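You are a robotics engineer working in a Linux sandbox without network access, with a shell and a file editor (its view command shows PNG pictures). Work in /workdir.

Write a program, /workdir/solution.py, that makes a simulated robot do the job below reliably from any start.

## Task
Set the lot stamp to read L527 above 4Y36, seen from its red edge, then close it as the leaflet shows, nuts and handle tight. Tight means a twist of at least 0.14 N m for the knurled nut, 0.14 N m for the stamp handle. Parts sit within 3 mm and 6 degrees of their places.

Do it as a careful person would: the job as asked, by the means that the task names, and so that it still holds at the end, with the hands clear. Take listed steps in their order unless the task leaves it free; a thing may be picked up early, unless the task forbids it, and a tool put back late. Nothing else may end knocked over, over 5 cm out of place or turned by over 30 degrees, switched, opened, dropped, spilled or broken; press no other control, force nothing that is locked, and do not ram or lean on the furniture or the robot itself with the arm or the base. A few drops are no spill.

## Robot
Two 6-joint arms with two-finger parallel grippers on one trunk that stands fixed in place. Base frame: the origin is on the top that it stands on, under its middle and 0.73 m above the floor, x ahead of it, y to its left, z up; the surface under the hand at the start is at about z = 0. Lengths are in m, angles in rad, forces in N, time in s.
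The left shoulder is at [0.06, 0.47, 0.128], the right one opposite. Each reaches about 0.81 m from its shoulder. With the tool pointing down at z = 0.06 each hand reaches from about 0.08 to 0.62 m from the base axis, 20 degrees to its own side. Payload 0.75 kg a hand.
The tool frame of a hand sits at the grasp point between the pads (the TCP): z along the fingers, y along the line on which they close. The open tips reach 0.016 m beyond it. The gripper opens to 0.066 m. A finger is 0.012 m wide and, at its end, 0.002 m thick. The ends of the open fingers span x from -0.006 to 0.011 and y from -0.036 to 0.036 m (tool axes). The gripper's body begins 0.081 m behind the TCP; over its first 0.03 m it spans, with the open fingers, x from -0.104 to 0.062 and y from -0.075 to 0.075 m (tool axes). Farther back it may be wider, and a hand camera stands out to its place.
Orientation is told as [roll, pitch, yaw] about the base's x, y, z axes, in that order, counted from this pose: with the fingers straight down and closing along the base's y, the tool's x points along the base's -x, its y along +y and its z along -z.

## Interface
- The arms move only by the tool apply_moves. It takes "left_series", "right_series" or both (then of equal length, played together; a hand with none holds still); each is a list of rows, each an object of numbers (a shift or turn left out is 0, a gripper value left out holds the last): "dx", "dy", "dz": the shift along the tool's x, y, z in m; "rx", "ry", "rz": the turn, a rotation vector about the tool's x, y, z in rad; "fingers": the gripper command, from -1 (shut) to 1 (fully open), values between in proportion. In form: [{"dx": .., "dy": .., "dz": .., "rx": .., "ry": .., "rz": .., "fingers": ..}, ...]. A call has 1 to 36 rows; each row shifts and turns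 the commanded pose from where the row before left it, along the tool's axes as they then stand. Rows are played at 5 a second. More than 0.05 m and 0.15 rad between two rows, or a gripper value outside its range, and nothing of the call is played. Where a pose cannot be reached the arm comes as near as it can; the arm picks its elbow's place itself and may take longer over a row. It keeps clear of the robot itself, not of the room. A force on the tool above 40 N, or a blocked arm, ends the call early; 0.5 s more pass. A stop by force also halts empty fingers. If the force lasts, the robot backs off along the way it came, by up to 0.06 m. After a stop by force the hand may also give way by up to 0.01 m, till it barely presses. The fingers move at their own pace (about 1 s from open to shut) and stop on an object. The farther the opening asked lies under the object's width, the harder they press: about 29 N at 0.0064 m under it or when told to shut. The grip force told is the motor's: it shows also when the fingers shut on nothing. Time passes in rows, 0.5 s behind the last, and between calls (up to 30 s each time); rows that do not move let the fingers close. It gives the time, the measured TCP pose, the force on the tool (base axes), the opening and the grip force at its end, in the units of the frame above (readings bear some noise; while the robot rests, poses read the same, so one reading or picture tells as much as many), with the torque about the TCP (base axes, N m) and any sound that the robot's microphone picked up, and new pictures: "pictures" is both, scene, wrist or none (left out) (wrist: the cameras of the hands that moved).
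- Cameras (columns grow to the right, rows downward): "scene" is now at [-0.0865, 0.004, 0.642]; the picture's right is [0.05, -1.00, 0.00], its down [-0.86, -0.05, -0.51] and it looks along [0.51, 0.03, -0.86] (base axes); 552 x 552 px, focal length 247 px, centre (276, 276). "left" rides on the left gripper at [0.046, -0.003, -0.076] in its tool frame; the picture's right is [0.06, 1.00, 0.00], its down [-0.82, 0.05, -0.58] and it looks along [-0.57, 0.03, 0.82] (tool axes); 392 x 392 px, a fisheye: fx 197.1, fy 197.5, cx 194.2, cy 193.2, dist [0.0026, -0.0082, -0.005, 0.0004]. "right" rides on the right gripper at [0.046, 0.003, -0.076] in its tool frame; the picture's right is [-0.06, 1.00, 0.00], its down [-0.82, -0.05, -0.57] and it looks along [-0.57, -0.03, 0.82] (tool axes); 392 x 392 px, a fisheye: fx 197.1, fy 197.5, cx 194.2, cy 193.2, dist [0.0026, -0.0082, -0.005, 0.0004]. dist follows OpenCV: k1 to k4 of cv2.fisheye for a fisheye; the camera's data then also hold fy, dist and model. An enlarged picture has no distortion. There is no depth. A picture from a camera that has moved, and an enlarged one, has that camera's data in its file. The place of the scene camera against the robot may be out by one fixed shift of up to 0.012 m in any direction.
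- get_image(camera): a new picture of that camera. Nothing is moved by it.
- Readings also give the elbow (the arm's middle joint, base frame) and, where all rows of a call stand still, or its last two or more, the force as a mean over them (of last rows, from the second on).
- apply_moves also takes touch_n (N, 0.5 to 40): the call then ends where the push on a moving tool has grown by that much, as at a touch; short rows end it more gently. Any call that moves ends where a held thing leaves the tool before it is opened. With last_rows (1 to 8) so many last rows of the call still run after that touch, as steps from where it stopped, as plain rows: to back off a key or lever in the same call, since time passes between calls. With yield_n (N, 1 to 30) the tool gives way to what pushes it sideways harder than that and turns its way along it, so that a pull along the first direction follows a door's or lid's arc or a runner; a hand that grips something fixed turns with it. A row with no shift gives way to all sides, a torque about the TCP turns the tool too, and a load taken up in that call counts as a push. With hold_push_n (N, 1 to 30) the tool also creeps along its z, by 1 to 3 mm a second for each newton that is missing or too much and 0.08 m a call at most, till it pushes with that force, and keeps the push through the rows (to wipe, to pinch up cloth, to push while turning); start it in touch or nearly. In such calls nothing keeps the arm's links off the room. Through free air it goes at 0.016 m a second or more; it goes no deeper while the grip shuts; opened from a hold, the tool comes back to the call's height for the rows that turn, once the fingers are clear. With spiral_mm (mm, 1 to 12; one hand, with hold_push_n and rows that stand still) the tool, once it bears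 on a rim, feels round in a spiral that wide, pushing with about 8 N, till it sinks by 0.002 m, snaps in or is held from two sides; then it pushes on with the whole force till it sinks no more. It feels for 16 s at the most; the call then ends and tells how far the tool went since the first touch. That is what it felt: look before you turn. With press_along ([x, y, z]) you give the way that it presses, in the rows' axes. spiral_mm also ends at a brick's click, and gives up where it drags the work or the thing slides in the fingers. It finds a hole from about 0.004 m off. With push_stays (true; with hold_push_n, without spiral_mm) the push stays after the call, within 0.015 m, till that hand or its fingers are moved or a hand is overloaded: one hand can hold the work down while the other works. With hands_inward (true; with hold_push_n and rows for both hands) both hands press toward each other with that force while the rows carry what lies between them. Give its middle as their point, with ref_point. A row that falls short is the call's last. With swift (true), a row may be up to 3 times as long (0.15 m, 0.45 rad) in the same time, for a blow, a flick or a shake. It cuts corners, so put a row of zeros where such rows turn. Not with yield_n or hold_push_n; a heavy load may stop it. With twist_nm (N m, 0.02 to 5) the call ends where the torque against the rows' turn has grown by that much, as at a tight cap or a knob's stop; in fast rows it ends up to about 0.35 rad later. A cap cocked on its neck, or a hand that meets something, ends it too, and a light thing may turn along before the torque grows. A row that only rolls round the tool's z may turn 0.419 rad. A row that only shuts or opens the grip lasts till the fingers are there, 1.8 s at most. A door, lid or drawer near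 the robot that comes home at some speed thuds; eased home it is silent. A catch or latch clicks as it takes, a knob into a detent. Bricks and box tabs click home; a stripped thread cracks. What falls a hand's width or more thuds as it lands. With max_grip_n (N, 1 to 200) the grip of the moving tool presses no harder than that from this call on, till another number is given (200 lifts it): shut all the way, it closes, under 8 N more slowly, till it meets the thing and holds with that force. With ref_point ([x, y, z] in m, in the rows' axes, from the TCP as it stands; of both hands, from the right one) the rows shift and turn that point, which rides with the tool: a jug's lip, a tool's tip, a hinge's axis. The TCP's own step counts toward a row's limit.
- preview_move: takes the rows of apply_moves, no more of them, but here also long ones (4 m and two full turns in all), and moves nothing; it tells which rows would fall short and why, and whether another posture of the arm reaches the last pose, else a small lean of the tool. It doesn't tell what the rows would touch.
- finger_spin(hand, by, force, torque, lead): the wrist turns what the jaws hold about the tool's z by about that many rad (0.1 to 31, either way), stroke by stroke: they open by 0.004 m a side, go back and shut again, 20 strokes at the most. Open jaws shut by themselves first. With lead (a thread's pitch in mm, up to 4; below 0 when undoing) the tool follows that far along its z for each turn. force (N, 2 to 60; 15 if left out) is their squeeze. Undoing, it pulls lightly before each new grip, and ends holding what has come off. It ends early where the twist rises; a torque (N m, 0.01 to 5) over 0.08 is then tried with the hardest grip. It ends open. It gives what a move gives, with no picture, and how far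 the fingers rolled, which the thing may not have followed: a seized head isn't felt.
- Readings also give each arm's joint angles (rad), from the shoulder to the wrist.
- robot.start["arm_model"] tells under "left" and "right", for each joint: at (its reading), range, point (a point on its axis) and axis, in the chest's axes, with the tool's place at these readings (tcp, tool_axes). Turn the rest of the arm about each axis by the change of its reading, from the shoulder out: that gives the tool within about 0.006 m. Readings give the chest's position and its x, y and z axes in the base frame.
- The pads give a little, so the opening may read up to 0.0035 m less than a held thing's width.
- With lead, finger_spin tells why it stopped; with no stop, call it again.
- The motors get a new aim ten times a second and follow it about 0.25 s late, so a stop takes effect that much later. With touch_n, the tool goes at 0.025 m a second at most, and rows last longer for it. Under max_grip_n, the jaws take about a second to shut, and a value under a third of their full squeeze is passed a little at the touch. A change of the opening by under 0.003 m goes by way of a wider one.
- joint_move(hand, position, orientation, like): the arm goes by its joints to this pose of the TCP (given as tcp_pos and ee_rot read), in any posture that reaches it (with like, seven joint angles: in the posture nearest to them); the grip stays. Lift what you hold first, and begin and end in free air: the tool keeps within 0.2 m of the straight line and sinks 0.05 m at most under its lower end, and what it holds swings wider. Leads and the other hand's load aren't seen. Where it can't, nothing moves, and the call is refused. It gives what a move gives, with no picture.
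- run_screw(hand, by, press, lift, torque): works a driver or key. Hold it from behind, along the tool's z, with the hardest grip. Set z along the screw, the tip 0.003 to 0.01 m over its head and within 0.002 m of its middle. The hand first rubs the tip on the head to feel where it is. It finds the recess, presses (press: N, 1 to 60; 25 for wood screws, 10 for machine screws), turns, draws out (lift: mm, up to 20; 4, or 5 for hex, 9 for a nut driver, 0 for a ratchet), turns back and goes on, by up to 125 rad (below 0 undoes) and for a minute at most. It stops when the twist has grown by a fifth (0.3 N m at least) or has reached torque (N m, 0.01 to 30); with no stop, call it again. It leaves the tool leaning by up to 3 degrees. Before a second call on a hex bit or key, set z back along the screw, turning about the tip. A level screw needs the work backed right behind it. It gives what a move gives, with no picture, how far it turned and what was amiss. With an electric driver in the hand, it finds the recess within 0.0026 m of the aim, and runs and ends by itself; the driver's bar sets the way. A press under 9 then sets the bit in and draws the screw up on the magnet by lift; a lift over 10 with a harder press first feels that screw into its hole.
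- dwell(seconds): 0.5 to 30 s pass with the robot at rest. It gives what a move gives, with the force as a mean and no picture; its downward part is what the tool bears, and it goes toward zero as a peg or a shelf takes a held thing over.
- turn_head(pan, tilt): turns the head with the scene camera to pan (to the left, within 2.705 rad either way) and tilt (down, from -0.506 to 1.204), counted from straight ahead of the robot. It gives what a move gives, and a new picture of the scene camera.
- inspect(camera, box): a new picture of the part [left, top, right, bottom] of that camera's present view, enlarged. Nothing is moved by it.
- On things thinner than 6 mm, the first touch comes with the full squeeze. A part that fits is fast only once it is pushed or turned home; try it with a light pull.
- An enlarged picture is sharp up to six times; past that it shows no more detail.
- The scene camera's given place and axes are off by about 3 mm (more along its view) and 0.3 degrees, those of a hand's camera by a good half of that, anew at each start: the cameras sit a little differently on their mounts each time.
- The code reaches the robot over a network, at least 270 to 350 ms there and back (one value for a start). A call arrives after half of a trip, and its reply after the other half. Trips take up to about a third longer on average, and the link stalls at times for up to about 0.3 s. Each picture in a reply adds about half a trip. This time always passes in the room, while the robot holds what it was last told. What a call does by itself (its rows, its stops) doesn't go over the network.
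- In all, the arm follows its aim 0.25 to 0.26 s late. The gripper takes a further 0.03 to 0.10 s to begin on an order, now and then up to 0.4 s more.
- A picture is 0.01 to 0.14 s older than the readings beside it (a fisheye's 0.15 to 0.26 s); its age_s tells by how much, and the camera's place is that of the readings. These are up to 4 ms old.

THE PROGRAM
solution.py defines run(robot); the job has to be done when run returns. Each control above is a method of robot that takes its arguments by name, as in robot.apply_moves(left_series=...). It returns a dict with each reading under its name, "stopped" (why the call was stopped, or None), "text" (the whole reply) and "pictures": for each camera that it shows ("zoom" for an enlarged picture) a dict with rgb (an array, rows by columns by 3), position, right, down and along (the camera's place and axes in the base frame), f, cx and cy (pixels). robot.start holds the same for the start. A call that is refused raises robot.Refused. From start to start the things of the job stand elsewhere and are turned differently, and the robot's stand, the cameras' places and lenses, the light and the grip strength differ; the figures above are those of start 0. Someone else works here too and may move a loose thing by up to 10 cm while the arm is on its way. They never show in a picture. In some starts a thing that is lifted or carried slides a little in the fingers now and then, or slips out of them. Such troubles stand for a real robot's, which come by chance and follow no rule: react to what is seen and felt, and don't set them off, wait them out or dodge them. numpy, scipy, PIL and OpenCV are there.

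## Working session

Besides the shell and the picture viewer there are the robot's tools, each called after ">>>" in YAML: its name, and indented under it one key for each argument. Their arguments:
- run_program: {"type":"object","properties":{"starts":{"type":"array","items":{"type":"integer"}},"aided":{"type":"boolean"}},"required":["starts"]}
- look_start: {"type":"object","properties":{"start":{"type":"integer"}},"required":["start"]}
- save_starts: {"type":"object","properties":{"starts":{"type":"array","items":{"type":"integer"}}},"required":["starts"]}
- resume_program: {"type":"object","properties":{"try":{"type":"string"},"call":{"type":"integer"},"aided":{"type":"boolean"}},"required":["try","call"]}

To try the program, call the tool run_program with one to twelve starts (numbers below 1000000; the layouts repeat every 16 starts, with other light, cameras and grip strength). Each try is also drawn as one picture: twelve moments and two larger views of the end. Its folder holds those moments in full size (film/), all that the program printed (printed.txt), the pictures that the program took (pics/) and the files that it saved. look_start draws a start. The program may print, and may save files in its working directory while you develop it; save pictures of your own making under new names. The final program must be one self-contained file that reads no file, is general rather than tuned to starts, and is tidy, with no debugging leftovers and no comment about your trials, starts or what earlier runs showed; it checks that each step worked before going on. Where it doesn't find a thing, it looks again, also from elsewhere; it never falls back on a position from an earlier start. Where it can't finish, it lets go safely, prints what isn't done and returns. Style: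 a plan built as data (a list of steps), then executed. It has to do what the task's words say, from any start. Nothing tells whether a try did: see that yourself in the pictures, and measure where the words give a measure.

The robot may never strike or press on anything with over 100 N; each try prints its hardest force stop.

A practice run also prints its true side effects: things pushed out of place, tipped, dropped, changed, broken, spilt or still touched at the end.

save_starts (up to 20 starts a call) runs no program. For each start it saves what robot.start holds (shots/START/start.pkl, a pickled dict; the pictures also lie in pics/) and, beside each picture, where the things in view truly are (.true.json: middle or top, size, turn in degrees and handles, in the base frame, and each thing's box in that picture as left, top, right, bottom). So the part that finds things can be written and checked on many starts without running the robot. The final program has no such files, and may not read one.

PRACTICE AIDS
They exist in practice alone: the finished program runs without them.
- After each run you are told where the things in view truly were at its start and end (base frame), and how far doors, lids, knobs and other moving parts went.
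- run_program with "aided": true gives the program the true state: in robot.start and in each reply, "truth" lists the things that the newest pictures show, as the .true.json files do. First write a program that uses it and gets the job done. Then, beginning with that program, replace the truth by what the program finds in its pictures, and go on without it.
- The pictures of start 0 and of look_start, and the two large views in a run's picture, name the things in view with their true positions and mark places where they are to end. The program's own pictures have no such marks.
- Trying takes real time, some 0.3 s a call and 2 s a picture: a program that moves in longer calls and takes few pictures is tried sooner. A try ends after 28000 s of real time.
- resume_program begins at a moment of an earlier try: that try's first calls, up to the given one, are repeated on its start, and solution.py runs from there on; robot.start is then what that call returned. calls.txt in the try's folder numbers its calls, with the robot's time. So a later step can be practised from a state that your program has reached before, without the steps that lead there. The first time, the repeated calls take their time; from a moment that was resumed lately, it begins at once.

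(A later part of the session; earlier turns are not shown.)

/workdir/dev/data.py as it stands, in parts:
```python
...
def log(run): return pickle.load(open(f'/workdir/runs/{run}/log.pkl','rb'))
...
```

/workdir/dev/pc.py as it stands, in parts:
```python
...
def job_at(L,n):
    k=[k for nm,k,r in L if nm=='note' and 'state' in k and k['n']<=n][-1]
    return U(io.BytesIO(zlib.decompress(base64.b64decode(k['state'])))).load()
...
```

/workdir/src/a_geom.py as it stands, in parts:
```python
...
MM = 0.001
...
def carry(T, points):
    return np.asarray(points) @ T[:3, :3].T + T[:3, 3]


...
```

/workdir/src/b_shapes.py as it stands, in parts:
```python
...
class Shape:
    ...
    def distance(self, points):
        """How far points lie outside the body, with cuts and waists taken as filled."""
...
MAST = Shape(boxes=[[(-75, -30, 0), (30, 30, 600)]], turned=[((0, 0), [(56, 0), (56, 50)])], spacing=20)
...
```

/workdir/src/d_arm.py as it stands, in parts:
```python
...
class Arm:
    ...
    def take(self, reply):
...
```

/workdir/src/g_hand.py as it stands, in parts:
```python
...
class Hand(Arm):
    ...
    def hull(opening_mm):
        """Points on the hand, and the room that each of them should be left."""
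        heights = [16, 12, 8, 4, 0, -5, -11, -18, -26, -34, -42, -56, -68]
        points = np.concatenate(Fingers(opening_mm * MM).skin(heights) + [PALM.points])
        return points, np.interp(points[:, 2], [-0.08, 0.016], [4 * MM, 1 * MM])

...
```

```bash
cd /workdir; cat src/h_route.py src/i_job.py
```

```text
# ---------------------------------------------------------------- choosing hands and grips

Leg = collections.namedtuple("Leg", "cost hand grip side_room target fitting", defaults=[None] * 5)
MOST_LEAN, MOST_SLANT = 61 * DEG, 16 * DEG          # of the hand: anywhere, and while it fits a part
SIDE_ROOMS = [(8, 6, 0, 0), (6, 3, 0, 0.4), (4, 1, 0, 1.5), (3, 0, -1.5, 4)]  # opening, spare, least room; cost


class Router:
    """Finds how to take a thing to its place, if need be by way of a free spot on the bench."""

    def __init__(self, hands, thing, whim=0.0, seed=0):
        self.hands, self.thing, self.kind, self.bench = hands, thing, thing.kind, hands[0].bench
        self.whims = whim * np.random.default_rng(seed).random(len(self.kind.grips))
        self.known = {}
        sunk = self.bench.floor_at(thing.middle, self.bench.things + [RAILS]) - thing.bottom
        self.start = raised(thing.pose, sunk.clip(0, 6 * MM))  # a sagging arm sees things lower than they lie

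    def strain(self, hand, T, grip):
        """How awkward it is for a hand to hold the thing at a pose, and how far the fingers can open there."""
        tool, span = T @ inv(grip), self.kind.span(grip)
        key = hand.name, span, (tool.round(4) + 0).tobytes()
            self.known[key] = np.inf, 0
            backed = [hand.lifted(tool @ pose(-back * Z), 0) for back in (0.02, 0.05)]
            if all(hand.reaches(near, 0.4) for near in backed + [tool, raised(tool, 0.02)]):
                for side, spare, least, cost in SIDE_ROOMS:
                    if all(hand.room_at(near, span + 2 * (side + spare) * MM, [self.thing]) > least * MM
                           for near in [tool] + backed) and hand.room_at(tool, span, [self.thing]) > least * MM:
                        stretch = np.interp(hand.links.slack(tool), [0.004, 0.015, 0.04], [4, 0.7, 0])
                        self.known[key] = cost + stretch + 0.15 * abs(hand.links.rough(tool)[5]), side * MM
                        break

    def leg(self, start, ends, fitting=False):
        """The best single move from one pose to any of some others."""
        kind, best = self.kind, Leg(np.inf)
        for end in ends:
            ups = np.stack([kind.grips[:, :3, :3] @ T[2, :3] for T in (start, end)])
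            leans = np.arccos(-ups[..., 2].clip(-1, 1))
            usable = np.all((leans < MOST_LEAN) & (np.abs(ups[..., 1]) < 0.5), axis=0)
            costs = np.sum((leans / 0.45) ** 2, axis=0) + self.whims
            if fitting:
                in_view = np.abs(kind.grips[:, 0, 0]) * (kind.shape.high[0] - kind.shape.high[1])
                usable &= (leans[1] < MOST_SLANT) & (kind.span(kind.grips) == kind.width.max()) & (in_view < 0.02)
                costs += 20 * leans[1] + 100 * in_view.clip(0)
            for i in sorted(np.flatnonzero(usable), key=costs.__getitem__):
                for hand in self.hands:
                    slack = hand.links.slack(end @ inv(kind.grips[i])) if fitting else np.inf
                    cost = costs[i] + np.interp(slack, [0.008, 0.02, 0.045], [20, 6, 0])
                    for T in (end, start) if fitting else (start, end):
                        cost += self.strain(hand, T, kind.grips[i])[0] if cost < best.cost else 0
                    if cost < best.cost:
                        best = Leg(cost, hand, kind.grips[i], self.strain(hand, start, kind.grips[i])[1], end, fitting)
        return best

    def spots(self):
        """Free points of the bench top, the roomiest and handiest first."""
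        points = np.array([(x, y, 0.004) for x in np.arange(0.1, 0.5, 0.015) for y in np.arange(-0.36, 0.37, 0.015)])
        room = self.bench.room(points, [self.thing], most=0.05 + self.kind.shape.high[0])
        worth = np.where(room > 0.022 + self.kind.shape.high[1], room - 0.1 * norm(points - 0.26 * X), -np.inf)
        for _ in range(12):
            best = points[worth.argmax()]
            if worth.max() > -np.inf:
                yield best * [1, 1, 0]
            worth[norm(points - best) < 0.055] = -np.inf

    def lays(self, spot, rests):
        """The poses in which the thing can be left at a spot."""
        for rest, yaw in itertools.product(rests, ANY_WAY):
            T = flat(spot, yaw * DEG) @ pose(-carry(rest, self.kind.shape.middle) * [1, 1, 0]) @ rest
            if self.bench.room(carry(T, self.kind.skin), [self.thing]).min() > 0.012:
                yield T

    def first_leg(self, goals):
        """The first move on the best way to any of the goals; with none, the best move to a free spot.

        A thing is put down upright if possible, or else one or two quarter turns from that.
        """
        best = self.leg(self.start, goals, fitting=True)
        rests = [[rest for rest, _ in self.kind.rests if round(rest[2, 2]) == up] for up in (1, 0, -1)]
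        for quarters, least in enumerate((3, 60, 120)):
            for rank, spot in enumerate(self.spots() if best.cost > least else ()):
                onward = list(self.lays(spot, rests[quarters - 1])) if quarters else goals
                for T in self.lays(spot, rests[quarters]):
                    leg = self.leg(self.start, [T])
                    cost = least + 0.15 * rank + leg.cost
                    if cost < best.cost:
                        cost += min(self.leg(T, onward, fitting=onward is goals).cost, 25 + 20 * abs(spot[1]))
                        best = leg._replace(cost=cost) if cost < best.cost else best
                if rank > 2 and best.cost < least + 22:
                    break
        if best.hand is None:
            raise Setback(f"no hand can take the {self.thing}")
        return best

    def unloading(self, hand):
        """Where a hand can put down the thing that it holds."""
        rests = [rest for rest, _ in self.kind.rests]
        for spot in self.spots():
            choices = [(self.strain(hand, T, hand.grip)[0] + tilt_of(T), T) for T in self.lays(spot, rests)
                       if tilt_of(T @ inv(hand.grip)) > np.pi - MOST_LEAN]
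            cost, T = min(choices, key=lambda choice: choice[0], default=(np.inf, None))
            if cost < np.inf:
                return T
        raise Setback(f"there is no room to put down the {self.thing}")


# ---------------------------------------------------------------- the job

VIEWPOINTS = [(0.24, 0, 0, 0), (0.19, 70, 0, 0), (0.22, 140, 20, 40), (0.23, 30, 25, -70),  # distance, yaw,
              (0.26, 0, 30, 0), (0.23, -30, 25, 70), (0.22, -140, 20, -40), (0.19, -70, 0, 0)]  # lean, its side


class Job:
    """The steps of the plan. Each raises Setback unless it has seen or felt that it worked."""

    def __init__(self, robot):
        self.robot, self.bench = robot, Bench()
        self.hands = [Hand(robot, name, self.bench) for name in ("left", "right")]
        self.out = None                            # the hand that is over the bench
        self.head_error = np.zeros(3)              # where the hands find things, less where the head sees them
        self.fitted = {}
        self.attempt = 0

    def bring_out(self, hand):
        if self.out not in (None, hand):
            self.out.park()
        self.out = hand
        return hand

    def hands_near(self, thing):
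        return sorted(self.hands, key=lambda hand: abs(norm(thing.middle - hand.links.shoulder) - 0.2))

    def hand_over(self, thing):
        """A hand that can look at a thing, if possible the one that is out."""
        handy = self.out and norm(thing.middle - self.out.links.shoulder) < 0.55
        return self.out if handy else self.bring_out(self.hands_near(thing)[0])

    def free_hand(self):
        """Put down whatever is in the fingers, or let go of it where it is."""
        hand = self.out
        if hand is None:
            return
        hand.send([], rest=5)
        if hand.holds():
            hand.rise(0.03)
            hand.set_down(Router([hand], hand.held).unloading(hand), look=False)
        else:
            hand.let_go()

    def recover(self):
        self.free_hand()
        self.look_over()

    # -- getting ready

    def raise_hands(self):
        for hand in self.hands:
            hand.relax()
            hand.go(hand.lifted(hand.tool, 0.28))

    def look_over(self):
        """Find everything on the bench anew, with both arms out of the way."""
        for hand in self.hands:
            hand.park(PARKING[self.attempt // 2 % 2])
        self.out, bench, stamp = None, self.bench, self.bench.stamp
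        survey = Survey(overhead(self.robot), [hand.links.shoulder for hand in self.hands], self.head_error)
        cover, bench.things = bench.cover, []
        bench.fixtures, bench.boards = survey.fixtures(), survey.boards()
        seen = survey.parts(PLATES, bench) if cover is not bench.frame else survey.frame(bench, stamp)
        bench.things = stamp or seen[:1]
        if not bench.things:
            raise Setback("the frame is not to be seen")
        if not stamp:
            bench.frame, bench.frame.seat = seen[0], np.eye(4)
        elif seen:
            poses = [seen[0].pose @ flat([0, 0, 0], turn) for turn in cover.kind.turns]
            T = min(poses, key=lambda T: norm(gap(T, cover.pose)[3:]))
            middle = survey.view.ground(survey.view.project(T[:3, 3]), cover.seat[2, 3])
            bench.move_stamp(cover, flat(middle, yaw_of(T)))
            cover.seen_by = None
        for kind in (PLATES, HANDLES, NUTS, TYPES):
            bench.things += survey.parts(kind, bench) if kind is not bench.cover.kind else []

    def calibrate(self, rank):
        """Look at the frame from several sides to learn how far an arm's readings are out."""
        frame = self.bench.frame
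        hand = self.bring_out(self.hands_near(frame)[rank])
        prior, sightings, fingers_seen = frame.pose, [], False
        hand.offsets, hand.mount = np.zeros(6), hand.seen_mount
        for distance, yaw, lean, side in VIEWPOINTS:
            T = hand.viewpoint(frame.middle, distance, [yaw], lean * DEG * rot(side * DEG * Z) @ -Y, floor=0.085)
            if T is None:
                continue
            hand.travel(T, opening=FULL_OPENING)
            fingers_seen = fingers_seen or hand.find_fingers()
            reach, turn = (0.045, 9) if len(sightings) < 2 else (0.012, 3)
            view = hand.look_round(FRAME, frame.pose, reach / 2)
            guesses = [frame.pose @ flat([0, 0, 0], a * DEG) for a in sorted(range(-turn, turn + 1, 3), key=abs)]
            fit = gauge(view, FRAME, guesses, reach, [0.02] * 3 + [0.1] * 3, hand.hiding(frame))
            if fit.match > 0.5 and fit.count > 150:
                sightings.append((hand.q, view.camera, fit))
                frame.pose, misfit = hand.calibrate(sightings, prior, np.array([3 - rank, 3 - rank, 0.5, 1, 1, 5]) * MM)
                if misfit > 2.5:
                    raise Setback("the frame has moved")
        if len(sightings) < 4:
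            raise Setback(f"the {hand.name} hand's camera did not find the frame")
        if rank == 0:
            self.head_error = gap(frame.pose, prior)[:3] * [1, 1, 0]
            self.bench.shift(self.head_error)

    # -- fitting the parts

    def hunt(self, place):
        """Search the stamp with a hand's camera for a part that the head has not found."""
        bench, kind = self.bench, place.kind
        hand = self.hand_over(bench.frame)
        hand.hover(bench.frame)
        spots = carry(bench.frame.pose, np.array(list(itertools.product(range(-66, 67, 33), (-30, 0, 30), [0]))) * MM)
        hunches = [raised(place.poses(bench.frame)[0], kind.thread)]
        hunches += [pose(spot + bench.floor_at(spot) * Z) for spot in spots]
        for T in hunches:
            thing = hand.make_out(Thing(kind, T))
            if thing.sign == place.sign and thing.sureness() > 1.6 * GOOD_MATCH[kind.shape]:
                break
            if thing.sign is None and thing.match > 0.65 and bench.room(thing.middle[None])[0] > 2 * MM:
                break
        else:
            raise Setback(f"the {place} is not to be seen")
        bench.note(thing)
        return thing

    def choose(self, place):
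        """The loose part for a place; failing that, one whose sign does not show or may have been misread."""
        def rank(thing):
            doubts = sum(norm(blank - thing.middle) < 0.02 for blank in self.bench.blanks)
            return (doubts + 1.5 * (thing.sign != place.sign), thing.legibility,
                    norm(thing.middle - place.poses(self.bench.frame)[0][:3, 3]))

        things = [thing for thing in self.bench.loose if thing.kind is place.kind
                  and (thing.sign == place.sign or not thing.seen_by
                       or thing.sign is None and tilt_of(thing.pose) > 30 * DEG)]
        return min(things, key=rank) if things else self.hunt(place)

    def in_the_way(self, place, wanted):
        """Some other loose thing that lies where a part has to go."""
        kind = place.kind
        body = np.concatenate([kind.shape.middle + share * (kind.skin - kind.shape.middle) for share in (0.3, 0.7, 1)])
        points = carry(place.poses(self.bench.frame)[0], body)
        return next((other for other in self.bench.loose if other is not wanted
                     and other.shape.distance(carry(inv(other.pose), points)).min() < 3 * MM), None)

    def confirm(self, thing, place):
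        """Count a part that is at its place as fitted if it looks so, or else find out how it lies."""
        frame = self.bench.frame
        if thing.kind is not PLATES:
            self.out.examine_stamp()
        if self.out.sits(thing, place):
            thing.pose = raised(place.nearest(frame, thing.pose), thing.thread_left)
            thing.seat, self.fitted[place] = inv(frame.pose) @ thing.pose, thing
        else:
            self.out.scout(thing)

    def fit(self, place):
        """Take the right part to its place, turning it or passing it on by way of the bench where need be."""
        for _ in range(16):
            if place in self.fitted:
                return self.fitted[place]
            wanted = self.choose(place)
            thing = self.in_the_way(place, wanted) or wanted
            goals = place.poses(self.bench.frame) if thing is wanted else []
            if not thing.seen_by:
                self.hand_over(thing).scout(thing)
            else:
                leg = Router(self.hands, thing, whim=min(0.5 * self.attempt, 2), seed=self.attempt).first_leg(goals)
                hand = self.bring_out(leg.hand)
                hand.pick(thing, leg.grip, leg.side_room)
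                if leg.fitting:
                    hand.insert(place, leg.target)
                else:
                    hand.set_down(leg.target)
            for _ in range(2):
                if goals and place not in self.fitted and norm(gap(thing.pose, goals[0])[:3]) < 0.02:
                    self.confirm(thing, place)
        raise Setback(f"the {place} does not get to its place")

    def check(self, places):
        """Look over some fitted parts, and see again to those that do not sit right."""
        hand = self.hand_over(self.bench.frame)
        hand.hover(self.bench.frame)
        hand.examine_stamp()
        for place, thing in list(self.fitted.items()):
            if place in places and not hand.sits(thing, place):
                del self.fitted[place]
                thing.seat = thing.seen_by = None
        for place in places:
            self.fit(place)

    def turner(self, thing):
        hand = max(self.hands, key=lambda hand: len(hand.rolls(thing)) * (1.3 if hand is self.out else 1))
        if len(hand.rolls(thing)) < 6:
            raise Setback(f"no hand can turn the {thing}")
        return self.bring_out(hand)

    def screw(self, place, twist, short=-np.inf):
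        if self.attempt and place in self.fitted:
            self.check([place])
        thing = self.fit(place)
        self.turner(thing).screw(thing, place, twist, short)

    def ease(self, place, angle):
        thing = self.fitted[place]
        self.turner(thing).unscrew(thing, angle)


SNUG, TIGHT = 0.14, 0.14 + 0.1                     # N m; tight leaves a margin for the wrist's friction
LETTERING = [Place(TYPES, (x, y, 0), sign) for (x, y), sign in zip(POCKETS, "L527" "4Y36")]
BACK = Place(PLATES, (0, 0, 28))
FIRST_NUT, SECOND_NUT = (Place(NUTS, (x, y, 34)) for x, y in STUDS)
GRIP = Place(HANDLES, (0, 0, 48))

PLAN = [
    ("raise the hands", Job.raise_hands),
    ("look over the bench", Job.look_over),
    ("calibrate the nearer arm", Job.calibrate, 0),
    ("calibrate the other arm", Job.calibrate, 1),
    *[(f"set the {place.sign}", Job.fit, place) for place in LETTERING],
    ("proofread the types", Job.check, LETTERING),
    ("put on the back plate", Job.fit, BACK),
    # Either nut alone would lever the plate off the types, so they come down by turns.
    ("run the first nut nearly down", Job.screw, FIRST_NUT, SNUG, 0.2 * MM),
    ("run the second nut down", Job.screw, SECOND_NUT, SNUG),
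    ("ease the second nut", Job.ease, SECOND_NUT, 2.0),
    ("tighten the first nut", Job.screw, FIRST_NUT, TIGHT),
    ("tighten the second nut", Job.screw, SECOND_NUT, TIGHT),
    ("screw the handle tight", Job.screw, GRIP, TIGHT),
]
ATTEMPTS = 8


def carry_out(job, title, action, *arguments):
    for job.attempt in range(ATTEMPTS):
        try:
            if job.attempt:
                job.recover()
            action(job, *arguments)
            return True
        except (Setback, job.robot.Refused) as trouble:
            print(f"Could not {title}: {trouble}.")
    return False


def run(robot):
    job = Job(robot)
    undone = list(itertools.dropwhile(lambda step: carry_out(job, *step), PLAN))
    for tidy in [job.free_hand] * bool(undone) + [hand.park for hand in job.hands]:
        try:
            tidy()
        except (Setback, robot.Refused) as trouble:
            print(f"While clearing the hands: {trouble}.")
    print("Not done: " + "; ".join(step[0] for step in undone) if undone else "The stamp is set and closed.")
```

```bash
cd /workdir; cat src/e_bench.py; cat dev/sum.sh dev/o.sh dev/pc.py dev/probe.py dev/logw.py dev/tracew.py
```

```text
# ---------------------------------------------------------------- the things on the bench

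PAD, PAD_GIVE = np.array([3.8, 0, 11]) * MM, 1.2 * MM
UPRIGHT, ANY_WAY = (0, 0, 0), range(0, 360, 30)


class Kind:
    """A sort of part: its shape, how it can rest, where it is held, and how it goes into the stamp."""

    def __init__(self, name, shape, rests, bulk, width=(), hold=(), ways=(), turns=(0,),
                 play=(1, 3, 1), lead_in=0, thread=0, pitch=0, burden=0):
        self.name, self.shape = name, shape
        self.bulk = bulk                           # the share of its height at which most of it shows
        self.width = np.array(width) * MM          # across its x and y, where it is held
        self.hold = np.array(hold) * MM            # the point that goes between the fingers
        self.turns = np.array(turns) * DEG         # the turns that leave it looking the same
        self.play = play                           # by how many degrees it may turn in the fingers
        self.lead_in = lead_in * MM                # how high over its seat it first meets the stamp
        self.thread = thread * MM                  # how high over its seat it has to be turned from
        self.pitch = pitch * MM / (2 * np.pi)      # how far it sinks for each radian
        self.burden = burden                       # the sag that it adds to the arm's joints
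        self.round = len(turns) > 2
        points = shape.points[::3]
        self.skin = np.r_[points, points[points[:, 2] < shape.low[2] + 1e-6] * [1, 1, 0]]
        self.rests = [(self.laid(rot(np.array(tilt) * DEG)), np.array(yaws) * DEG) for tilt, yaws in rests]
        self.grips = np.array([self.grip(way * DEG, lean * DEG) for way in ways for lean in range(0, 360, 15)])

    def named(self, sign):
        return f"{self.name} {sign}" if sign else self.name

    def laid(self, axes):
        """The pose with these axes in which the part touches the ground."""
        return pose(-(self.skin @ axes[2]).min() * Z, axes)

    def grip(self, way, lean):
        """The part's pose in the tool's axes, for fingers that close in some direction and lean about it."""
        across = rot(way * Z) @ X
        along = rot(lean * across) @ -Z
        axes = np.stack([np.cross(across, along), across, along], axis=1)
        from_below = along[2] > 0.3
        return inv(pose(self.hold - 3 * MM * from_below * Z - axes @ PAD, axes))

    def span(self, grip):
        """The part's width between the fingers."""
        return self.width[np.abs(grip[..., 1, :2]).argmax(-1)]


FRAMES = Kind("frame", FRAME, [(UPRIGHT, range(0, 180, 3))], bulk=0.3)
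TYPES = Kind("type", TYPE, [(UPRIGHT, range(0, 180, 10)), ((90, 0, 0), range(0, 360, 10)),
                            ((0, 90, 0), range(0, 360, 10)), ((180, 0, 0), range(0, 180, 10))],
             bulk=0.65, width=(18, 22), hold=(0, 0, 21.5), ways=(0, 90, 180, 270), play=(0.4, 0.5, 0.4), lead_in=12.5)
PLATES = Kind("back plate", PLATE, [(UPRIGHT, range(0, 180, 3))], bulk=0.2, width=(26, 26),
              hold=(0, 0, 14), ways=ANY_WAY, turns=(0, 180), play=(1, 3, 4), lead_in=18.5, burden=0.009)
NUTS = Kind("nut", NUT, [(UPRIGHT, [0]), ((0, 90, 0), range(0, 360, 12)), ((180, 0, 0), [0])], bulk=0.5,
            width=(22, 22), hold=(0, 0, 8), ways=ANY_WAY, turns=ANY_WAY, lead_in=12.5, thread=6, pitch=1)
HANDLES = Kind("handle", HANDLE, [(UPRIGHT, [0]), ((0, 82, 0), range(0, 360, 10))], bulk=0.55, width=(38, 38),
               hold=(0, 0, 41), ways=ANY_WAY, turns=ANY_WAY, lead_in=11.5, thread=5, pitch=1.25)


class Place(collections.namedtuple("Place", "kind position sign", defaults=[None])):
    """Where a part belongs, in millimetres along the frame's axes."""

    def __str__(self):
        return self.kind.named(self.sign)

    def poses(self, frame):
        return [frame.pose @ flat(np.array(self.position) * MM, turn) for turn in self.kind.turns]

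    def nearest(self, frame, T):
        return min(self.poses(frame), key=lambda seat: norm(gap(seat, T)[3:]))


def tilt_of(T):
    return angle_between(T[:3, 2], Z)


class Thing:
    """A part as last seen."""

    def __init__(self, kind, T, match=0.0, sign=None, legibility=0.0):
        self.kind, self.shape, self.sign = kind, kind.shape, sign
        self.match, self.legibility = match, legibility
        self.seen_by = None                        # the hand whose camera has last had a look at it
        self.seat = None                           # once it is fitted, its pose in the frame's axes
        self.thread_left = kind.thread
        self.place(T)

    def __str__(self):
        return self.kind.named(self.sign)

    def sureness(self):
        return self.match + self.legibility

    def place(self, T):
        """Note a new pose; a round thing that lies is given the one with its y axis level."""
        if self.kind.round and 40 * DEG < tilt_of(T) < 140 * DEG:
            level = unit(np.cross(Z, T[:3, 2]))
            T = pose(T[:3, 3], np.stack([np.cross(level, T[:3, 2]), level, T[:3, 2]], axis=1))
        self.pose = T

    @property
    def middle(self):
        return carry(self.pose, self.shape.middle)

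    @property
    def bottom(self):
        return carry(self.pose, self.kind.skin)[:, 2].min()


class Bench:
    """All that is known to stand on the bench."""

    def __init__(self):
        self.things, self.boards, self.fixtures, self.robot_parts = [], [], [], [(MAST, np.eye(4))]
        self.frame = None
        self.blanks = []                           # where a hand has looked for a thing in vain

    def bodies(self, skip=()):
        return [(thing.shape, thing.pose) for thing in self.things if thing not in skip]

    def bodies_near(self, point, skip=(), reach=0.17):
        return [(shape, T) for shape, T in self.bodies(skip) if norm(T[:3, 3] - point) < reach]

    @property
    def stamp(self):
        return [thing for thing in self.things if thing.seat is not None]

    @property
    def loose(self):
        return [thing for thing in self.things if thing.seat is None]

    @property
    def cover(self):
        """The part of the stamp that shows best from above."""
        return next((thing for thing in self.stamp if thing.kind is PLATES), self.frame)

    def note(self, thing):
        """Take note of a loose thing, and forget any other that was thought to be in its place."""
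        self.things = self.stamp + [other for other in self.loose if norm(other.middle - thing.middle) > 0.012] + [thing]

    def move_stamp(self, part, T):
        """Note where the stamp stands, from the pose of one of its parts."""
        T = T @ inv(part.seat)
        for thing in self.stamp:
            thing.pose = T @ thing.seat

    def shift(self, by):
        """Move all that only the head has seen."""
        self.boards, self.fixtures = ([(shape, pose(by) @ T) for shape, T in bodies]
                                      for bodies in (self.boards, self.fixtures))
        for thing in self.loose:
            thing.pose = pose(by) @ thing.pose

    def room(self, points, skip=(), most=0.04):
        """How far each point lies from everything that stands on the bench, up to most."""
        room = np.full(len(points), most)
        fixed = [body for body in self.boards + self.fixtures + self.robot_parts if body[0] not in skip]
        for shape, T in self.bodies(skip) + fixed:
            corners = carry(T, shape.corners)
            near = np.all((points > corners.min(0) - most) & (points < corners.max(0) + most), axis=1)
            if near.any():
                room[near] = np.minimum(room[near], shape.distance(carry(inv(T), points[near])))
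        return room

    def floor_at(self, point, skip=()):
        """The height of whatever a thing at this place would rest on."""
        column = np.c_[np.tile(point[:2], (41, 1)), np.arange(41) * MM]
        return column[self.room(column, skip) < 0.5 * MM, 2].max(initial=0)

    def height_near(self, points, skip=(), reach=0.14):
        """The top of the tallest loose thing that stands, or may have been moved, under some points."""
        return max([0.04] + [carry(T, shape.corners)[:, 2].max() for shape, T in self.bodies(skip)
                             if norm(points[:, :2] - T[:2, 3]).min() < reach + shape.high[0]])
#!/bin/bash
for d in /workdir/runs/$1_*; do f=$d/out.txt; [ -f $f ] || f=$d/printed.txt; echo "#### $(basename $d) pushes ok/fail $(grep -c 'push_home.*True' $f)/$(grep -c 'push_home.*False' $f) sitsFalse $(grep -c 'sits False' $f)"; awk 'match($0,/\[[0-9]+ t/){n=substr($0,RSTART+1,RLENGTH-3)+0} /Could not|Not done|set and closed|Traceback|While clear/{print n,$0}' $f | sed 's/; the commanded pose.*//' | cut -c1-140; done
#!/bin/bash
# o.sh RUN from to [exclude]
awk -v a=$2 -v b=$3 'match($0,/\[[0-9]+ t/){n=substr($0,RSTART+1,RLENGTH-3)+0} n>=a&&n<=b' /workdir/runs/$1/out.txt | grep -v -E "${4:-recognise|track|pick (PLATE|NUT|HANDLE|TYPE)}" | sed 's/look_over \(.\{130\}\).*/look_over \1/; s/true knurled n//; s/true stamp han//; s/^ *//; s/; the commanded pose.*//; s/ t[0-9]*\]/]/' | cut -c1-150
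from lib import *
import sys,base64,zlib,io
G=globals()
class U(pickle.Unpickler):
    def persistent_load(s,i): return LETTERING[i[1]] if isinstance(i,tuple) else G.get(i)
def job_at(L,n):
    k=[k for nm,k,r in L if nm=='note' and 'state' in k and k['n']<=n][-1]
    return U(io.BytesIO(zlib.decompress(base64.b64decode(k['state'])))).load()
def things_of(r):
    tr=r.get('truth') or [];tr=tr['things'] if isinstance(tr,dict) else tr
    return [t for t in tr if 'centre' in t]
if __name__=='__main__':
    run,a,b,name=sys.argv[1],int(sys.argv[2]),int(sys.argv[3]),sys.argv[4]
    L=log(run);J=job_at(L,a)
    for nm,k,r in L:
        if nm=='note' and a<=k['n']<=b and 'cam' in k and len(sys.argv)>5:print('   ',k['n'],k['by'],k['tag'],'%.2f'%k['match'],k['pose'][:3,3]/MM)
        if nm not in('apply_moves','joint_move') or not a<=r['n']<=b:continue
        h=J.hands['right_series' in k or k.get('hand')=='right'];h.take(r);p=carry(h.tool,PAD)
        t=min([t for t in things_of(r) if name in t['name']],key=lambda t:norm(p-t['centre']),default=None)
        print(r['n'],len(k.get(h.name+'_series',[])),'pad',(p/MM).round(1),'roll %.2f o%.1f M%.2f'%(h.roll,h.opening/MM,h.twist),np.array(r[h.name+'_force']).round(),'' if t is None else '%s y%.0f t%.0f'%((np.array(t['centre'])/MM).round(1),t['yaw'],t['tilt']),(r['stopped'] or '')[28:50])


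def _yaw(thing):
    for n,k,r in LOG.log[::-1]:
        if things_of(r):
            c=[t for t in things_of(r) if thing.kind.name in t['name']];t=min(c,key=lambda t:norm(thing.middle-t['centre']),default=None)
            f=[t for t in things_of(r) if 'back' in t['name']]
            return (t['yaw']-f[0]['yaw']) if t and f else np.nan
def _probe(job,place):
    thing=job.fitted[place];h=job.turner(thing);rolls=h.rolls(thing);r0=rolls[len(rolls)//3]
    h.reach_round(thing,r0);h.regrip(thing,r0);y0=_yaw(thing);out=[];r0=h.roll
    for i in range(1,15):
        h.follow([h.upright(thing,r0+0.012*i,3*MM)],rest=3);d=wrap((y0-_yaw(thing))*DEG)/DEG
        out.append('%.0f:%.1f'%(100*h.twist,d))
        if d>4 or h.twist>0.42:break
    print('   ',_at(),'PROBE',place,' '.join(out));h.let_go()
PLAN+=[('probe %d'%i,_probe,p) for i,p in enumerate((FIRST_NUT,SECOND_NUT,GRIP))]


import pickle, sys, io, traceback
class Log:
    def __init__(s,robot):
        s.r=robot;s.log=[];s.start=robot.start;s.Refused=robot.Refused;s.n=0;s.t=0
        s.add('start',{},robot.start)
    def add(s,name,kw,r):
        d={k:v for k,v in r.items() if k!='pictures'};d['n']=s.n;s.t=r.get('time',s.t)
        d['pictures']={c:{k:v for k,v in p.items() if k!='rgb'} for c,p in (r.get('pictures') or {}).items()}
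        s.log.append((name,kw,d))
    def note(s,**k): s.log.append(('note',dict(k,n=s.n),{}))
    def __getattr__(s,name):
        def f(**kw):
            s.n+=1;r=getattr(s.r,name)(**kw);s.add(name,kw,r);return r
        return f
    def save(s): pickle.dump(s.log,open('log.pkl','wb'))
np.set_printoptions(precision=2,suppress=True,linewidth=200)
def show6(v): return '[%.2f %.2f %.2f | %.2f %.2f %.2f]'%(*(v[:3]/MM),*(v[3:]/DEG))
def logged(main):
    def run(robot):
        global LOG
        LOG=Log(robot);old=sys.stdout;sys.stdout=open('out.txt','w',buffering=1)
        try: main(LOG)
        except Exception: traceback.print_exc(file=sys.stdout);old.write('CRASH '+traceback.format_exc()[-300:])
        finally: sys.stdout.close();sys.stdout=old;LOG.save()
    return run


import time as _time, base64, zlib
_G=globals()
def _nm(s): return next((k for k,v in _G.items() if v is s),'?')
def things_of(r):
    tr=r.get('truth') or [];tr=tr['things'] if isinstance(tr,dict) else tr
    return [t for t in tr if 'foot_top_z' in t]
def _extra(r): return [l for l in r['text'].split('\n') if not l.startswith(('time','left_','right_','chest','head','truth','left joints','right joints'))]
def _at(): return '[%d t%.0f]'%(LOG.n,LOG.t)
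def _logged(fn):
    def new(view,shape,guesses,reach,spread,others=(),**k):
        f=fn(view,shape,guesses,reach,spread,others,**k);by=sys._getframe(1).f_code.co_name
        if len(view.rgb)<600 and by!='gauge':
            if by=='examine':by=sys._getframe(2).f_code.co_name
            print('   ',_at(),by,_nm(shape),'m%.2f n%d'%(f.match,f.count),show6(gap(f.pose,guesses[0])))
            LOG.note(tag=_nm(shape),cam=view.camera,pose=f.pose,guesses=guesses,reach=reach,spread=spread,others=[(_nm(s),T) for s,T in others],blur=view.blur,clear=zlib.compress(np.packbits(view.clear).tobytes()),match=f.match,by=by)
        return f
    return new
measure,gauge=_logged(measure),_logged(gauge)
def _true(thing):
    for n,k,r in LOG.log[::-1]:
        if things_of(r):
            c=[t for t in things_of(r) if thing.kind.name in t['name']];t=min(c,key=lambda t:norm(thing.middle-t['centre']),default=None)
            return 'true %s %s y%.0f t%.0f'%(t['name'][:9],(np.array(t['centre'])/MM).round(),t['yaw'],t['tilt']) if t else ''
    return ''
def _after(cls,name,text):
    old=getattr(cls,name)
    def new(s,*a,**k):
        r=old(s,*a,**k);t=text(s,r,*a)
        if t:print('  ',_at(),name,t)
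        return r
    setattr(cls,name,new)
def _F(h): return 'o%.1f F%s M%.2f'%(h.opening/MM,np.array(h.reply[h.name+'_force']),h.twist)
def _th(t): return '%s %s y%.0f t%.0f'%(t,(t.middle/MM).round(),yaw_of(t.pose)/DEG,tilt_of(t.pose)/DEG)
_after(Router,'first_leg',lambda s,g,goals:'%s %s c%.1f side %d lean %d,%d %s'%(_th(s.thing),g.hand.name,g.cost,g.side_room/MM,*[180.5-tilt_of(T@inv(g.grip))/DEG for T in (s.thing.pose,g.target)],'FIT' if g.fitting else g.target[:2,3]))
_after(Hand,'scout',lambda h,r,t:h.name+' '+_th(t)+' '+_true(t))
_after(Hand,'pick',lambda h,r,t,g,s:_F(h)+show6(gap(h.grip,g)))
_after(Hand,'aim',lambda h,r,m:show6(gap(h.links.forward(h.lowering(m[2,3])+h.offsets)@h.grip,m))+' z%.1f'%(gap(h.tool@h.grip,m)[2]/MM))
_after(Hand,'push_home',lambda h,r,G:'%s %s %s %s'%(h.held.kind.name,r,show6(gap(h.tool@h.grip,G)),_F(h)))
_after(Hand,'sits',lambda h,r,t,p:'%s %s %s'%(r,t,_true(t)))
_M=[]
_after(Hand,'stroke',lambda h,r,t,*a:_M.append('%.0f'%(100*h.twist)))
def _wind(h,r,t,*a):
    s='%s roll %.2f left %.2f z %.1f %s %s M %s'%(r,h.roll,t.thread_left/MM,t.seat[2,3]/MM,_F(h),_true(t),' '.join(_M));_M.clear();return s
_after(Hand,'wind',_wind);_after(Hand,'unscrew',_wind)
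_after(Hand,'set_down',lambda h,r,*a:'done')
_after(Arm,'take',lambda h,r,reply:' '.join(_extra(reply))[:200] if LOG.n else '')
_after(Job,'look_over',lambda j,r:'; '.join(_th(t) for t in [j.bench.frame]+j.bench.loose))
_after(Job,'calibrate',lambda j,r,*a:'%s %s %s %s %s'%(j.out.name,j.out.offsets/DEG,show6(gap(j.out.seen_mount,j.out.read_mount)),show6(gap(j.out.mount,j.out.seen_mount)),j.head_error/MM))
class _P(pickle.Pickler):
    def persistent_id(s,o):
        if o is LOG:return 'LOG'
        if isinstance(o,(Kind,Shape,Place)) or (isinstance(o,type) and _G.get(o.__name__) is o):
            return ('L',LETTERING.index(o)) if isinstance(o,Place) and o.sign else _nm(o)
class _U(pickle.Unpickler):
    def persistent_load(s,i): return LETTERING[i[1]] if isinstance(i,tuple) else _G[i]
_carry=carry_out
def carry_out(job,title,*a):
    keep=[(h.reply,h.lens) for h in job.hands]
    for h in job.hands:h.reply=None;h.lens=dict(h.lens,rgb=[0]*392)
    b=io.BytesIO();_P(b).dump(job);LOG.note(state=base64.b64encode(zlib.compress(b.getvalue())).decode(),title=title)
    for h,k in zip(job.hands,keep):h.reply,h.lens=k
    print('==',_at(),title,'cpu %.0f'%_time.process_time());LOG.save()
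    if title==_G.get('STOP'):raise KeyboardInterrupt
    return _carry(job,title,*a)
_run=run
@logged
def run(robot):
    global Job,PLAN
    if 'STATE' in _G:
        job=_U(io.BytesIO(zlib.decompress(base64.b64decode(STATE)))).load();LOG.n=CALL
        PLAN=PLAN[[s[0] for s in PLAN].index(TITLE):];real=Job
        real.__new__=lambda c,*a:job;real.__init__=lambda *a:None
    try:_run(robot)
    except KeyboardInterrupt:pass
```

```bash
cd /workdir/dev; ./sum.sh 020 | head -80; ./o.sh 020_start106 400 520 | head -80
```

```text
#### 020_start100 pushes ok/fail 12/0 sitsFalse 0
1013 The stamp is set and closed.
#### 020_start102 pushes ok/fail 12/0 sitsFalse 1
1180 The stamp is set and closed.
#### 020_start103 pushes ok/fail 12/0 sitsFalse 0
971 The stamp is set and closed.
#### 020_start104 pushes ok/fail 12/0 sitsFalse 0
943 The stamp is set and closed.
#### 020_start105 pushes ok/fail 12/2 sitsFalse 0
594 Could not run the first nut nearly down: the left arm stopped in row 17 (left hand): the held thing left the tool
1236 The stamp is set and closed.
#### 020_start106 pushes ok/fail 9/0 sitsFalse 0
418 Could not run the first nut nearly down: the left arm stopped in row 9 (left hand): the held thing left the tool
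472 Could not run the first nut nearly down: the left arm fell short of its aim.
477 Could not run the first nut nearly down: the left arm fell short of its aim.
482 Could not run the first nut nearly down: the left arm fell short of its aim.
487 Could not run the first nut nearly down: the left arm fell short of its aim.
492 Could not run the first nut nearly down: the left arm fell short of its aim.
497 Could not run the first nut nearly down: the left arm fell short of its aim.
502 Could not run the first nut nearly down: the left arm fell short of its aim.
507 While clearing the hands: the left arm fell short of its aim.
507 Not done: run the first nut nearly down; run the second nut down; ease the second nut; tighten the first nut; tighten the second nut; sc
#### 020_start108 pushes ok/fail 12/0 sitsFalse 0
88 Could not set the L: the type L is not where it was.
1036 The stamp is set and closed.
#### 020_start109 pushes ok/fail 11/10 sitsFalse 1
189 Could not set the 2: the type is not where it was.
1052 Could not ease the second nut: the left arm stopped in row 18 (left hand): the held thing left the tool
1104 Could not tighten the first nut: the right arm stopped in row 10 (right hand): the held thing left the tool
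1142 Could not tighten the first nut: the left arm stopped in row 17 (left hand): the held thing left the tool
1189 Could not tighten the first nut: the left arm stopped in row 5 (left hand): the held thing left the tool
1232 Could not tighten the first nut: the right arm stopped in row 9 (right hand): the held thing left the tool
1275 Could not tighten the first nut: the left arm stopped in row 7 (left hand): the held thing left the tool
1337 Could not tighten the first nut: the left arm stopped in row 1 (left hand): the held thing left the tool
1390 Could not tighten the first nut: the left arm stopped in row 11 (left hand): the held thing left the tool
1423 Could not tighten the first nut: the back plate is not where it was.
1423 Not done: tighten the first nut; tighten the second nut; screw the handle tight; probe 0; probe 1; probe 2
#### 020_start110 pushes ok/fail 12/20 sitsFalse 0
172 Could not set the 7: the type 7 is not where it was.
558 Could not put on the back plate: the back plate does not go in.
1037 Could not tighten the second nut: the right arm stopped in row 3 (right hand): the held thing left the tool
1105 Could not screw the handle tight: the handle has left the fingers.
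1367 The stamp is set and closed.
#### 020_start111 pushes ok/fail 12/16 sitsFalse 0
720 Could not put on the back plate: the back plate does not go in.
768 Could not put on the back plate: the right arm stopped in row 9 (right hand): the held thing left the tool
1472 The stamp is set and closed.
#### 020_start96 pushes ok/fail 12/0 sitsFalse 0
1016 The stamp is set and closed.
[404] scout left nut [438.   8.   7.] y-0 t0  [438.   8.   7.] y10 t0
[404] first_leg nut [438.   8.   7.] y-0 t0 left c3.7 side 8 lean 15,15 [ 0.32 -0.01]
[416] pick o19.6 F[-0.2 -0.2 -5.1] M-0.01[0.58 -0.00 0.78 | 0.01 0.04 -0.04]
[418] take stopped in row 9 (left hand): the held thing left the tool
Could not run the first nut nearly down: the left arm stopped in row 9 (left hand): the held thing left the tool
[443] look_over frame [208.  33.  26.] y-27 t0; handle [ 289. -129.   29.] y-8 t0; nut [ 347. -197.   15.] y0 t0; nut [453. -31.   3.] y-0 t0; typ
[446] scout right nut [453. -31.   6.] y0 t180  [453. -31.   7.] y23 t180
[446] first_leg nut [453. -31.   6.] y0 t180 right c79.0 side 3 lean 60,30 [ 0.21 -0.09]
[459] pick o19.4 F[ 4.2  9.5 -4.5] M-0.02[1.07 0.03 0.19 | -0.11 0.11 -0.30]
[462] examine_held NUT m0.59 n105 [-7.87 -0.30 -5.70 | -0.03 2.64 -0.96]
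[467] set_down done
[467] first_leg nut [205. -90.  11.] y180 t90 left c10.7 side 8 lean 60,30 [ 0.33 -0.04]
[472] take left hand out of reach, approached as far as the arm can: row 5 (row 5: the arm would meet the robot's body; short by 0.007 m and 0.017 rad
Could not run the first nut nearly down: the left arm fell short of its aim.
[477] take left hand out of reach, approached as far as the arm can: row 3 (row 3: the arm would meet the robot's body; short by 0.007 m and 0.0 rad)
Could not run the first nut nearly down: the left arm fell short of its aim.
[482] take left hand out of reach, approached as far as the arm can: row 3 (row 3: the arm would meet the robot's body; short by 0.007 m and 0.0 rad)
Could not run the first nut nearly down: the left arm fell short of its aim.
[487] take left hand out of reach, approached as far as the arm can: row 3 (row 3: the arm would meet the robot's body; short by 0.011 m and 0.017 rad
Could not run the first nut nearly down: the left arm fell short of its aim.
[492] take left hand out of reach, approached as far as the arm can: row 2 (row 2: the arm would meet the robot's body; short by 0.008 m and 0.017 rad
Could not run the first nut nearly down: the left arm fell short of its aim.
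[497] take left hand out of reach, approached as far as the arm can: row 2 (row 2: the arm would meet the robot's body; short by 0.008 m and 0.017 rad
Could not run the first nut nearly down: the left arm fell short of its aim.
[502] take left hand out of reach, approached as far as the arm can: row 2 (row 2: the arm would meet the robot's body; short by 0.01 m and 0.017 rad)
Could not run the first nut nearly down: the left arm fell short of its aim.
[507] take left hand out of reach, approached as far as the arm can: row 2 (row 2: the arm would meet the robot's body; short by 0.008 m and 0.017 rad
While clearing the hands: the left arm fell short of its aim.
Not done: run the first nut nearly down; run the second nut down; ease the second nut; tighten the first nut; tighten the second nut; screw the handle
```

```bash
cd /workdir/dev; cat lib.py; cat > t1.py <<'E'
from pc import *
L=log('020_start106');J=job_at(L,470)
for nm,k,r in L:
    if nm in('apply_moves','joint_move') and 468<=r['n']<=488:
        h=J.hands['right_series' in k or k.get('hand')=='right'];h.take(r)
        print(r['n'],nm,h.name,len(k.get(h.name+'_series',[])),(h.reading[:3,3]/MM).round(),h.q.round(2),'wrist',(carry(h.reading,h.links.wrist)/MM).round(),'elbow',r[h.name+'_elbow'])
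        print('    ',[l for l in r['text'].split('\n') if not l.startswith(('time','left_','right_','chest','head','truth','left joints','right joints'))])
        if r['n'] in (472,):
            pts,w=h.hull(40);P=carry(h.reading,pts);d=MAST.distance(P);i=d.argmin();print(d.min(),pts[i],P[i]);print(h.reading)
E
python3 t1.py; ls ../runs/020_start106/film; ls ../runs/020_start106
```

```text
import glob as _g
from data import *
for _f in sorted(_g.glob('/workdir/src/*.py')):
    exec(compile(open(_f).read(),_f,'exec'))
np.set_printoptions(precision=2,suppress=True,linewidth=200)
def draw(view,items,k=2,crop=None):
    im=cv2.resize(view.rgb,None,fx=k,fy=k,interpolation=cv2.INTER_CUBIC).clip(0,255).astype(np.uint8) if crop is None else None
    o=np.zeros(2)
    if crop is not None:
        c,h=crop;o=np.rint(view.project(c)).astype(int)-h
        im=cv2.resize(cv2.getRectSubPix(view.rgb,(2*h,2*h),(float(o[0]+h-.5),float(o[1]+h-.5))),None,fx=k,fy=k,interpolation=cv2.INTER_CUBIC).clip(0,255).astype(np.uint8)
    for n,it in enumerate(items):
        col=[(0,255,0),(255,0,255),(0,255,255),(255,255,0)][n%4]
        for p in view.outline(*it)[1]:
            q=(p-o+.5)*k-.5
            cv2.circle(im,(int(q[0]*16),int(q[1]*16)),10,col,-1,cv2.LINE_AA,4)
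    return im
def show6(v): return '[%6.2f %6.2f %6.2f | %5.2f %5.2f %5.2f]'%(*(v[:3]/MM),*(v[3:]/DEG))
def label(im,t):
    im=np.ascontiguousarray(im);cv2.putText(im,t,(3,14),0,.45,(255,255,0),1,cv2.LINE_AA);return im
class Fake:
    def __init__(s,L): s.start=L[0][2]
def notes(run):
    L=log(run);P=sorted(glob.glob(f'/workdir/runs/{run}/pics/*_zoom.png'),key=lambda p:int(os.path.basename(p).split('_')[0]));out=[];f=None
    P=iter(P[max(0,len(P)-sum(n=='inspect' for n,_,_ in L)):])
    for n,k,r in L:
        if n=='inspect':f=next(P,None);r['file']=f
        if n=='note':out.append(dict(k,file=f))
    return L,out
468 joint_move right 0 [240. -89.  53.] [0.96 0.51 1.5  0.36 1.43 0.84] wrist [329. -84. 232.] elbow [0.1742, -0.306, 0.3601]
     []
469 apply_moves right 33 [ 239. -580.  304.] [-0.54 -0.46  1.76 -0.02  1.84 -0.54] wrist [ 240. -577.  504.] elbow [-0.009, -0.4289, 0.4229]
     []
470 joint_move left 0 [236. 576. 302.] [-0.57 -0.47  1.77  0.02  1.84 -0.58] wrist [234. 581. 502.] elbow [-0.0099, 0.425, 0.4219]
     []
471 apply_moves left 36 [313.   6. 115.] [ 1.36  0.71  1.1  -0.86  1.54  1.53] wrist [170. -51. 243.] elbow [0.1101, 0.234, 0.3161]
     []
472 apply_moves left 13 [189. -80.  89.] [ 1.64  0.9   0.92 -0.99  1.55  1.78] wrist [ 21. -91. 196.] elbow [0.041, 0.1991, 0.269]
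     ["left hand out of reach, approached as far as the arm can: row 5 (row 5: the arm would meet the robot's body; short by 0.007 m and 0.017 rad)"]
0.02036735938674581 [ 0.04  0.04 -0.16] [ 0.04 -0.05  0.15]
[[-0.54 -0.03  0.84  0.19]
 [ 0.03  1.    0.06 -0.08]
 [-0.84  0.06 -0.54  0.09]
 [ 0.    0.    0.    1.  ]]
473 joint_move left 0 [189. -79.  89.] [ 1.64  0.9   0.92 -0.99  1.55  1.78] wrist [ 21. -91. 196.] elbow [0.041, 0.1991, 0.269]
     []
474 apply_moves left 5 [189. -79.  89.] [ 1.64  0.9   0.92 -0.99  1.55  1.78] wrist [ 21. -91. 196.] elbow [0.041, 0.1991, 0.269]
     []
475 apply_moves left 2 [189. -80.  89.] [ 1.64  0.9   0.92 -0.99  1.55  1.78] wrist [ 21. -91. 196.] elbow [0.041, 0.1991, 0.269]
     []
476 apply_moves left 2 [189. -80.  89.] [ 1.64  0.9   0.92 -0.99  1.55  1.78] wrist [ 21. -91. 197.] elbow [0.041, 0.1991, 0.269]
     []
477 apply_moves left 8 [187. -79.  93.] [ 1.64  0.89  0.91 -0.99  1.57  1.78] wrist [ 19. -92. 200.] elbow [0.04, 0.1991, 0.2689]
     ["left hand out of reach, approached as far as the arm can: row 3 (row 3: the arm would meet the robot's body; short by 0.007 m and 0.0 rad)"]
478 joint_move left 0 [186. -79.  93.] [ 1.64  0.9   0.91 -0.99  1.57  1.78] wrist [ 19. -92. 200.] elbow [0.04, 0.1991, 0.2689]
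     []
479 apply_moves left 5 [186. -79.  93.] [ 1.64  0.89  0.91 -0.99  1.57  1.78] wrist [ 19. -92. 200.] elbow [0.04, 0.2001, 0.269]
     []
480 apply_moves left 2 [186. -79.  93.] [ 1.64  0.89  0.91 -0.99  1.57  1.78] wrist [ 19. -92. 200.] elbow [0.04, 0.2001, 0.269]
     []
481 apply_moves left 2 [186. -79.  93.] [ 1.64  0.89  0.91 -0.99  1.57  1.78] wrist [ 19. -92. 201.] elbow [0.0401, 0.1998, 0.27]
     []
482 apply_moves left 8 [185. -80.  98.] [ 1.65  0.9   0.89 -0.98  1.58  1.78] wrist [ 17. -93. 205.] elbow [0.039, 0.1999, 0.2701]
     ["left hand out of reach, approached as far as the arm can: row 3 (row 3: the arm would meet the robot's body; short by 0.007 m and 0.0 rad)"]
483 joint_move left 0 [185. -80.  98.] [ 1.65  0.9   0.89 -0.98  1.58  1.77] wrist [ 17. -93. 205.] elbow [0.039, 0.1999, 0.2701]
     []
484 apply_moves left 5 [185. -80.  98.] [ 1.65  0.9   0.89 -0.98  1.58  1.77] wrist [ 17. -93. 205.] elbow [0.039, 0.1999, 0.2701]
     []
485 apply_moves left 2 [185. -80.  98.] [ 1.65  0.89  0.89 -0.98  1.58  1.77] wrist [ 17. -93. 206.] elbow [0.039, 0.1999, 0.2701]
     []
486 apply_moves left 2 [185. -80.  98.] [ 1.65  0.89  0.89 -0.98  1.58  1.77] wrist [ 17. -92. 206.] elbow [0.039, 0.1999, 0.2701]
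     []
487 apply_moves left 8 [183. -80. 103.] [ 1.65  0.89  0.88 -0.98  1.59  1.77] wrist [ 15. -93. 210.] elbow [0.039, 0.1999, 0.2701]
     ["left hand out of reach, approached as far as the arm can: row 3 (row 3: the arm would meet the robot's body; short by 0.011 m and 0.017 rad)"]
488 joint_move left 0 [183. -80. 103.] [ 1.65  0.89  0.88 -0.98  1.59  1.77] wrist [ 15. -93. 211.] elbow [0.0378, 0.2, 0.2702]
     []
00_0s.png
01_36s.png
02_71s.png
03_128s.png
04_180s.png
05_260s.png
06_323s.png
07_446s.png
08_630s.png
09_820s.png
10_893s.png
11_1010s.png
calls.txt
film
film.png
log.pkl
out.txt
pics
printed.txt
solution.py
```

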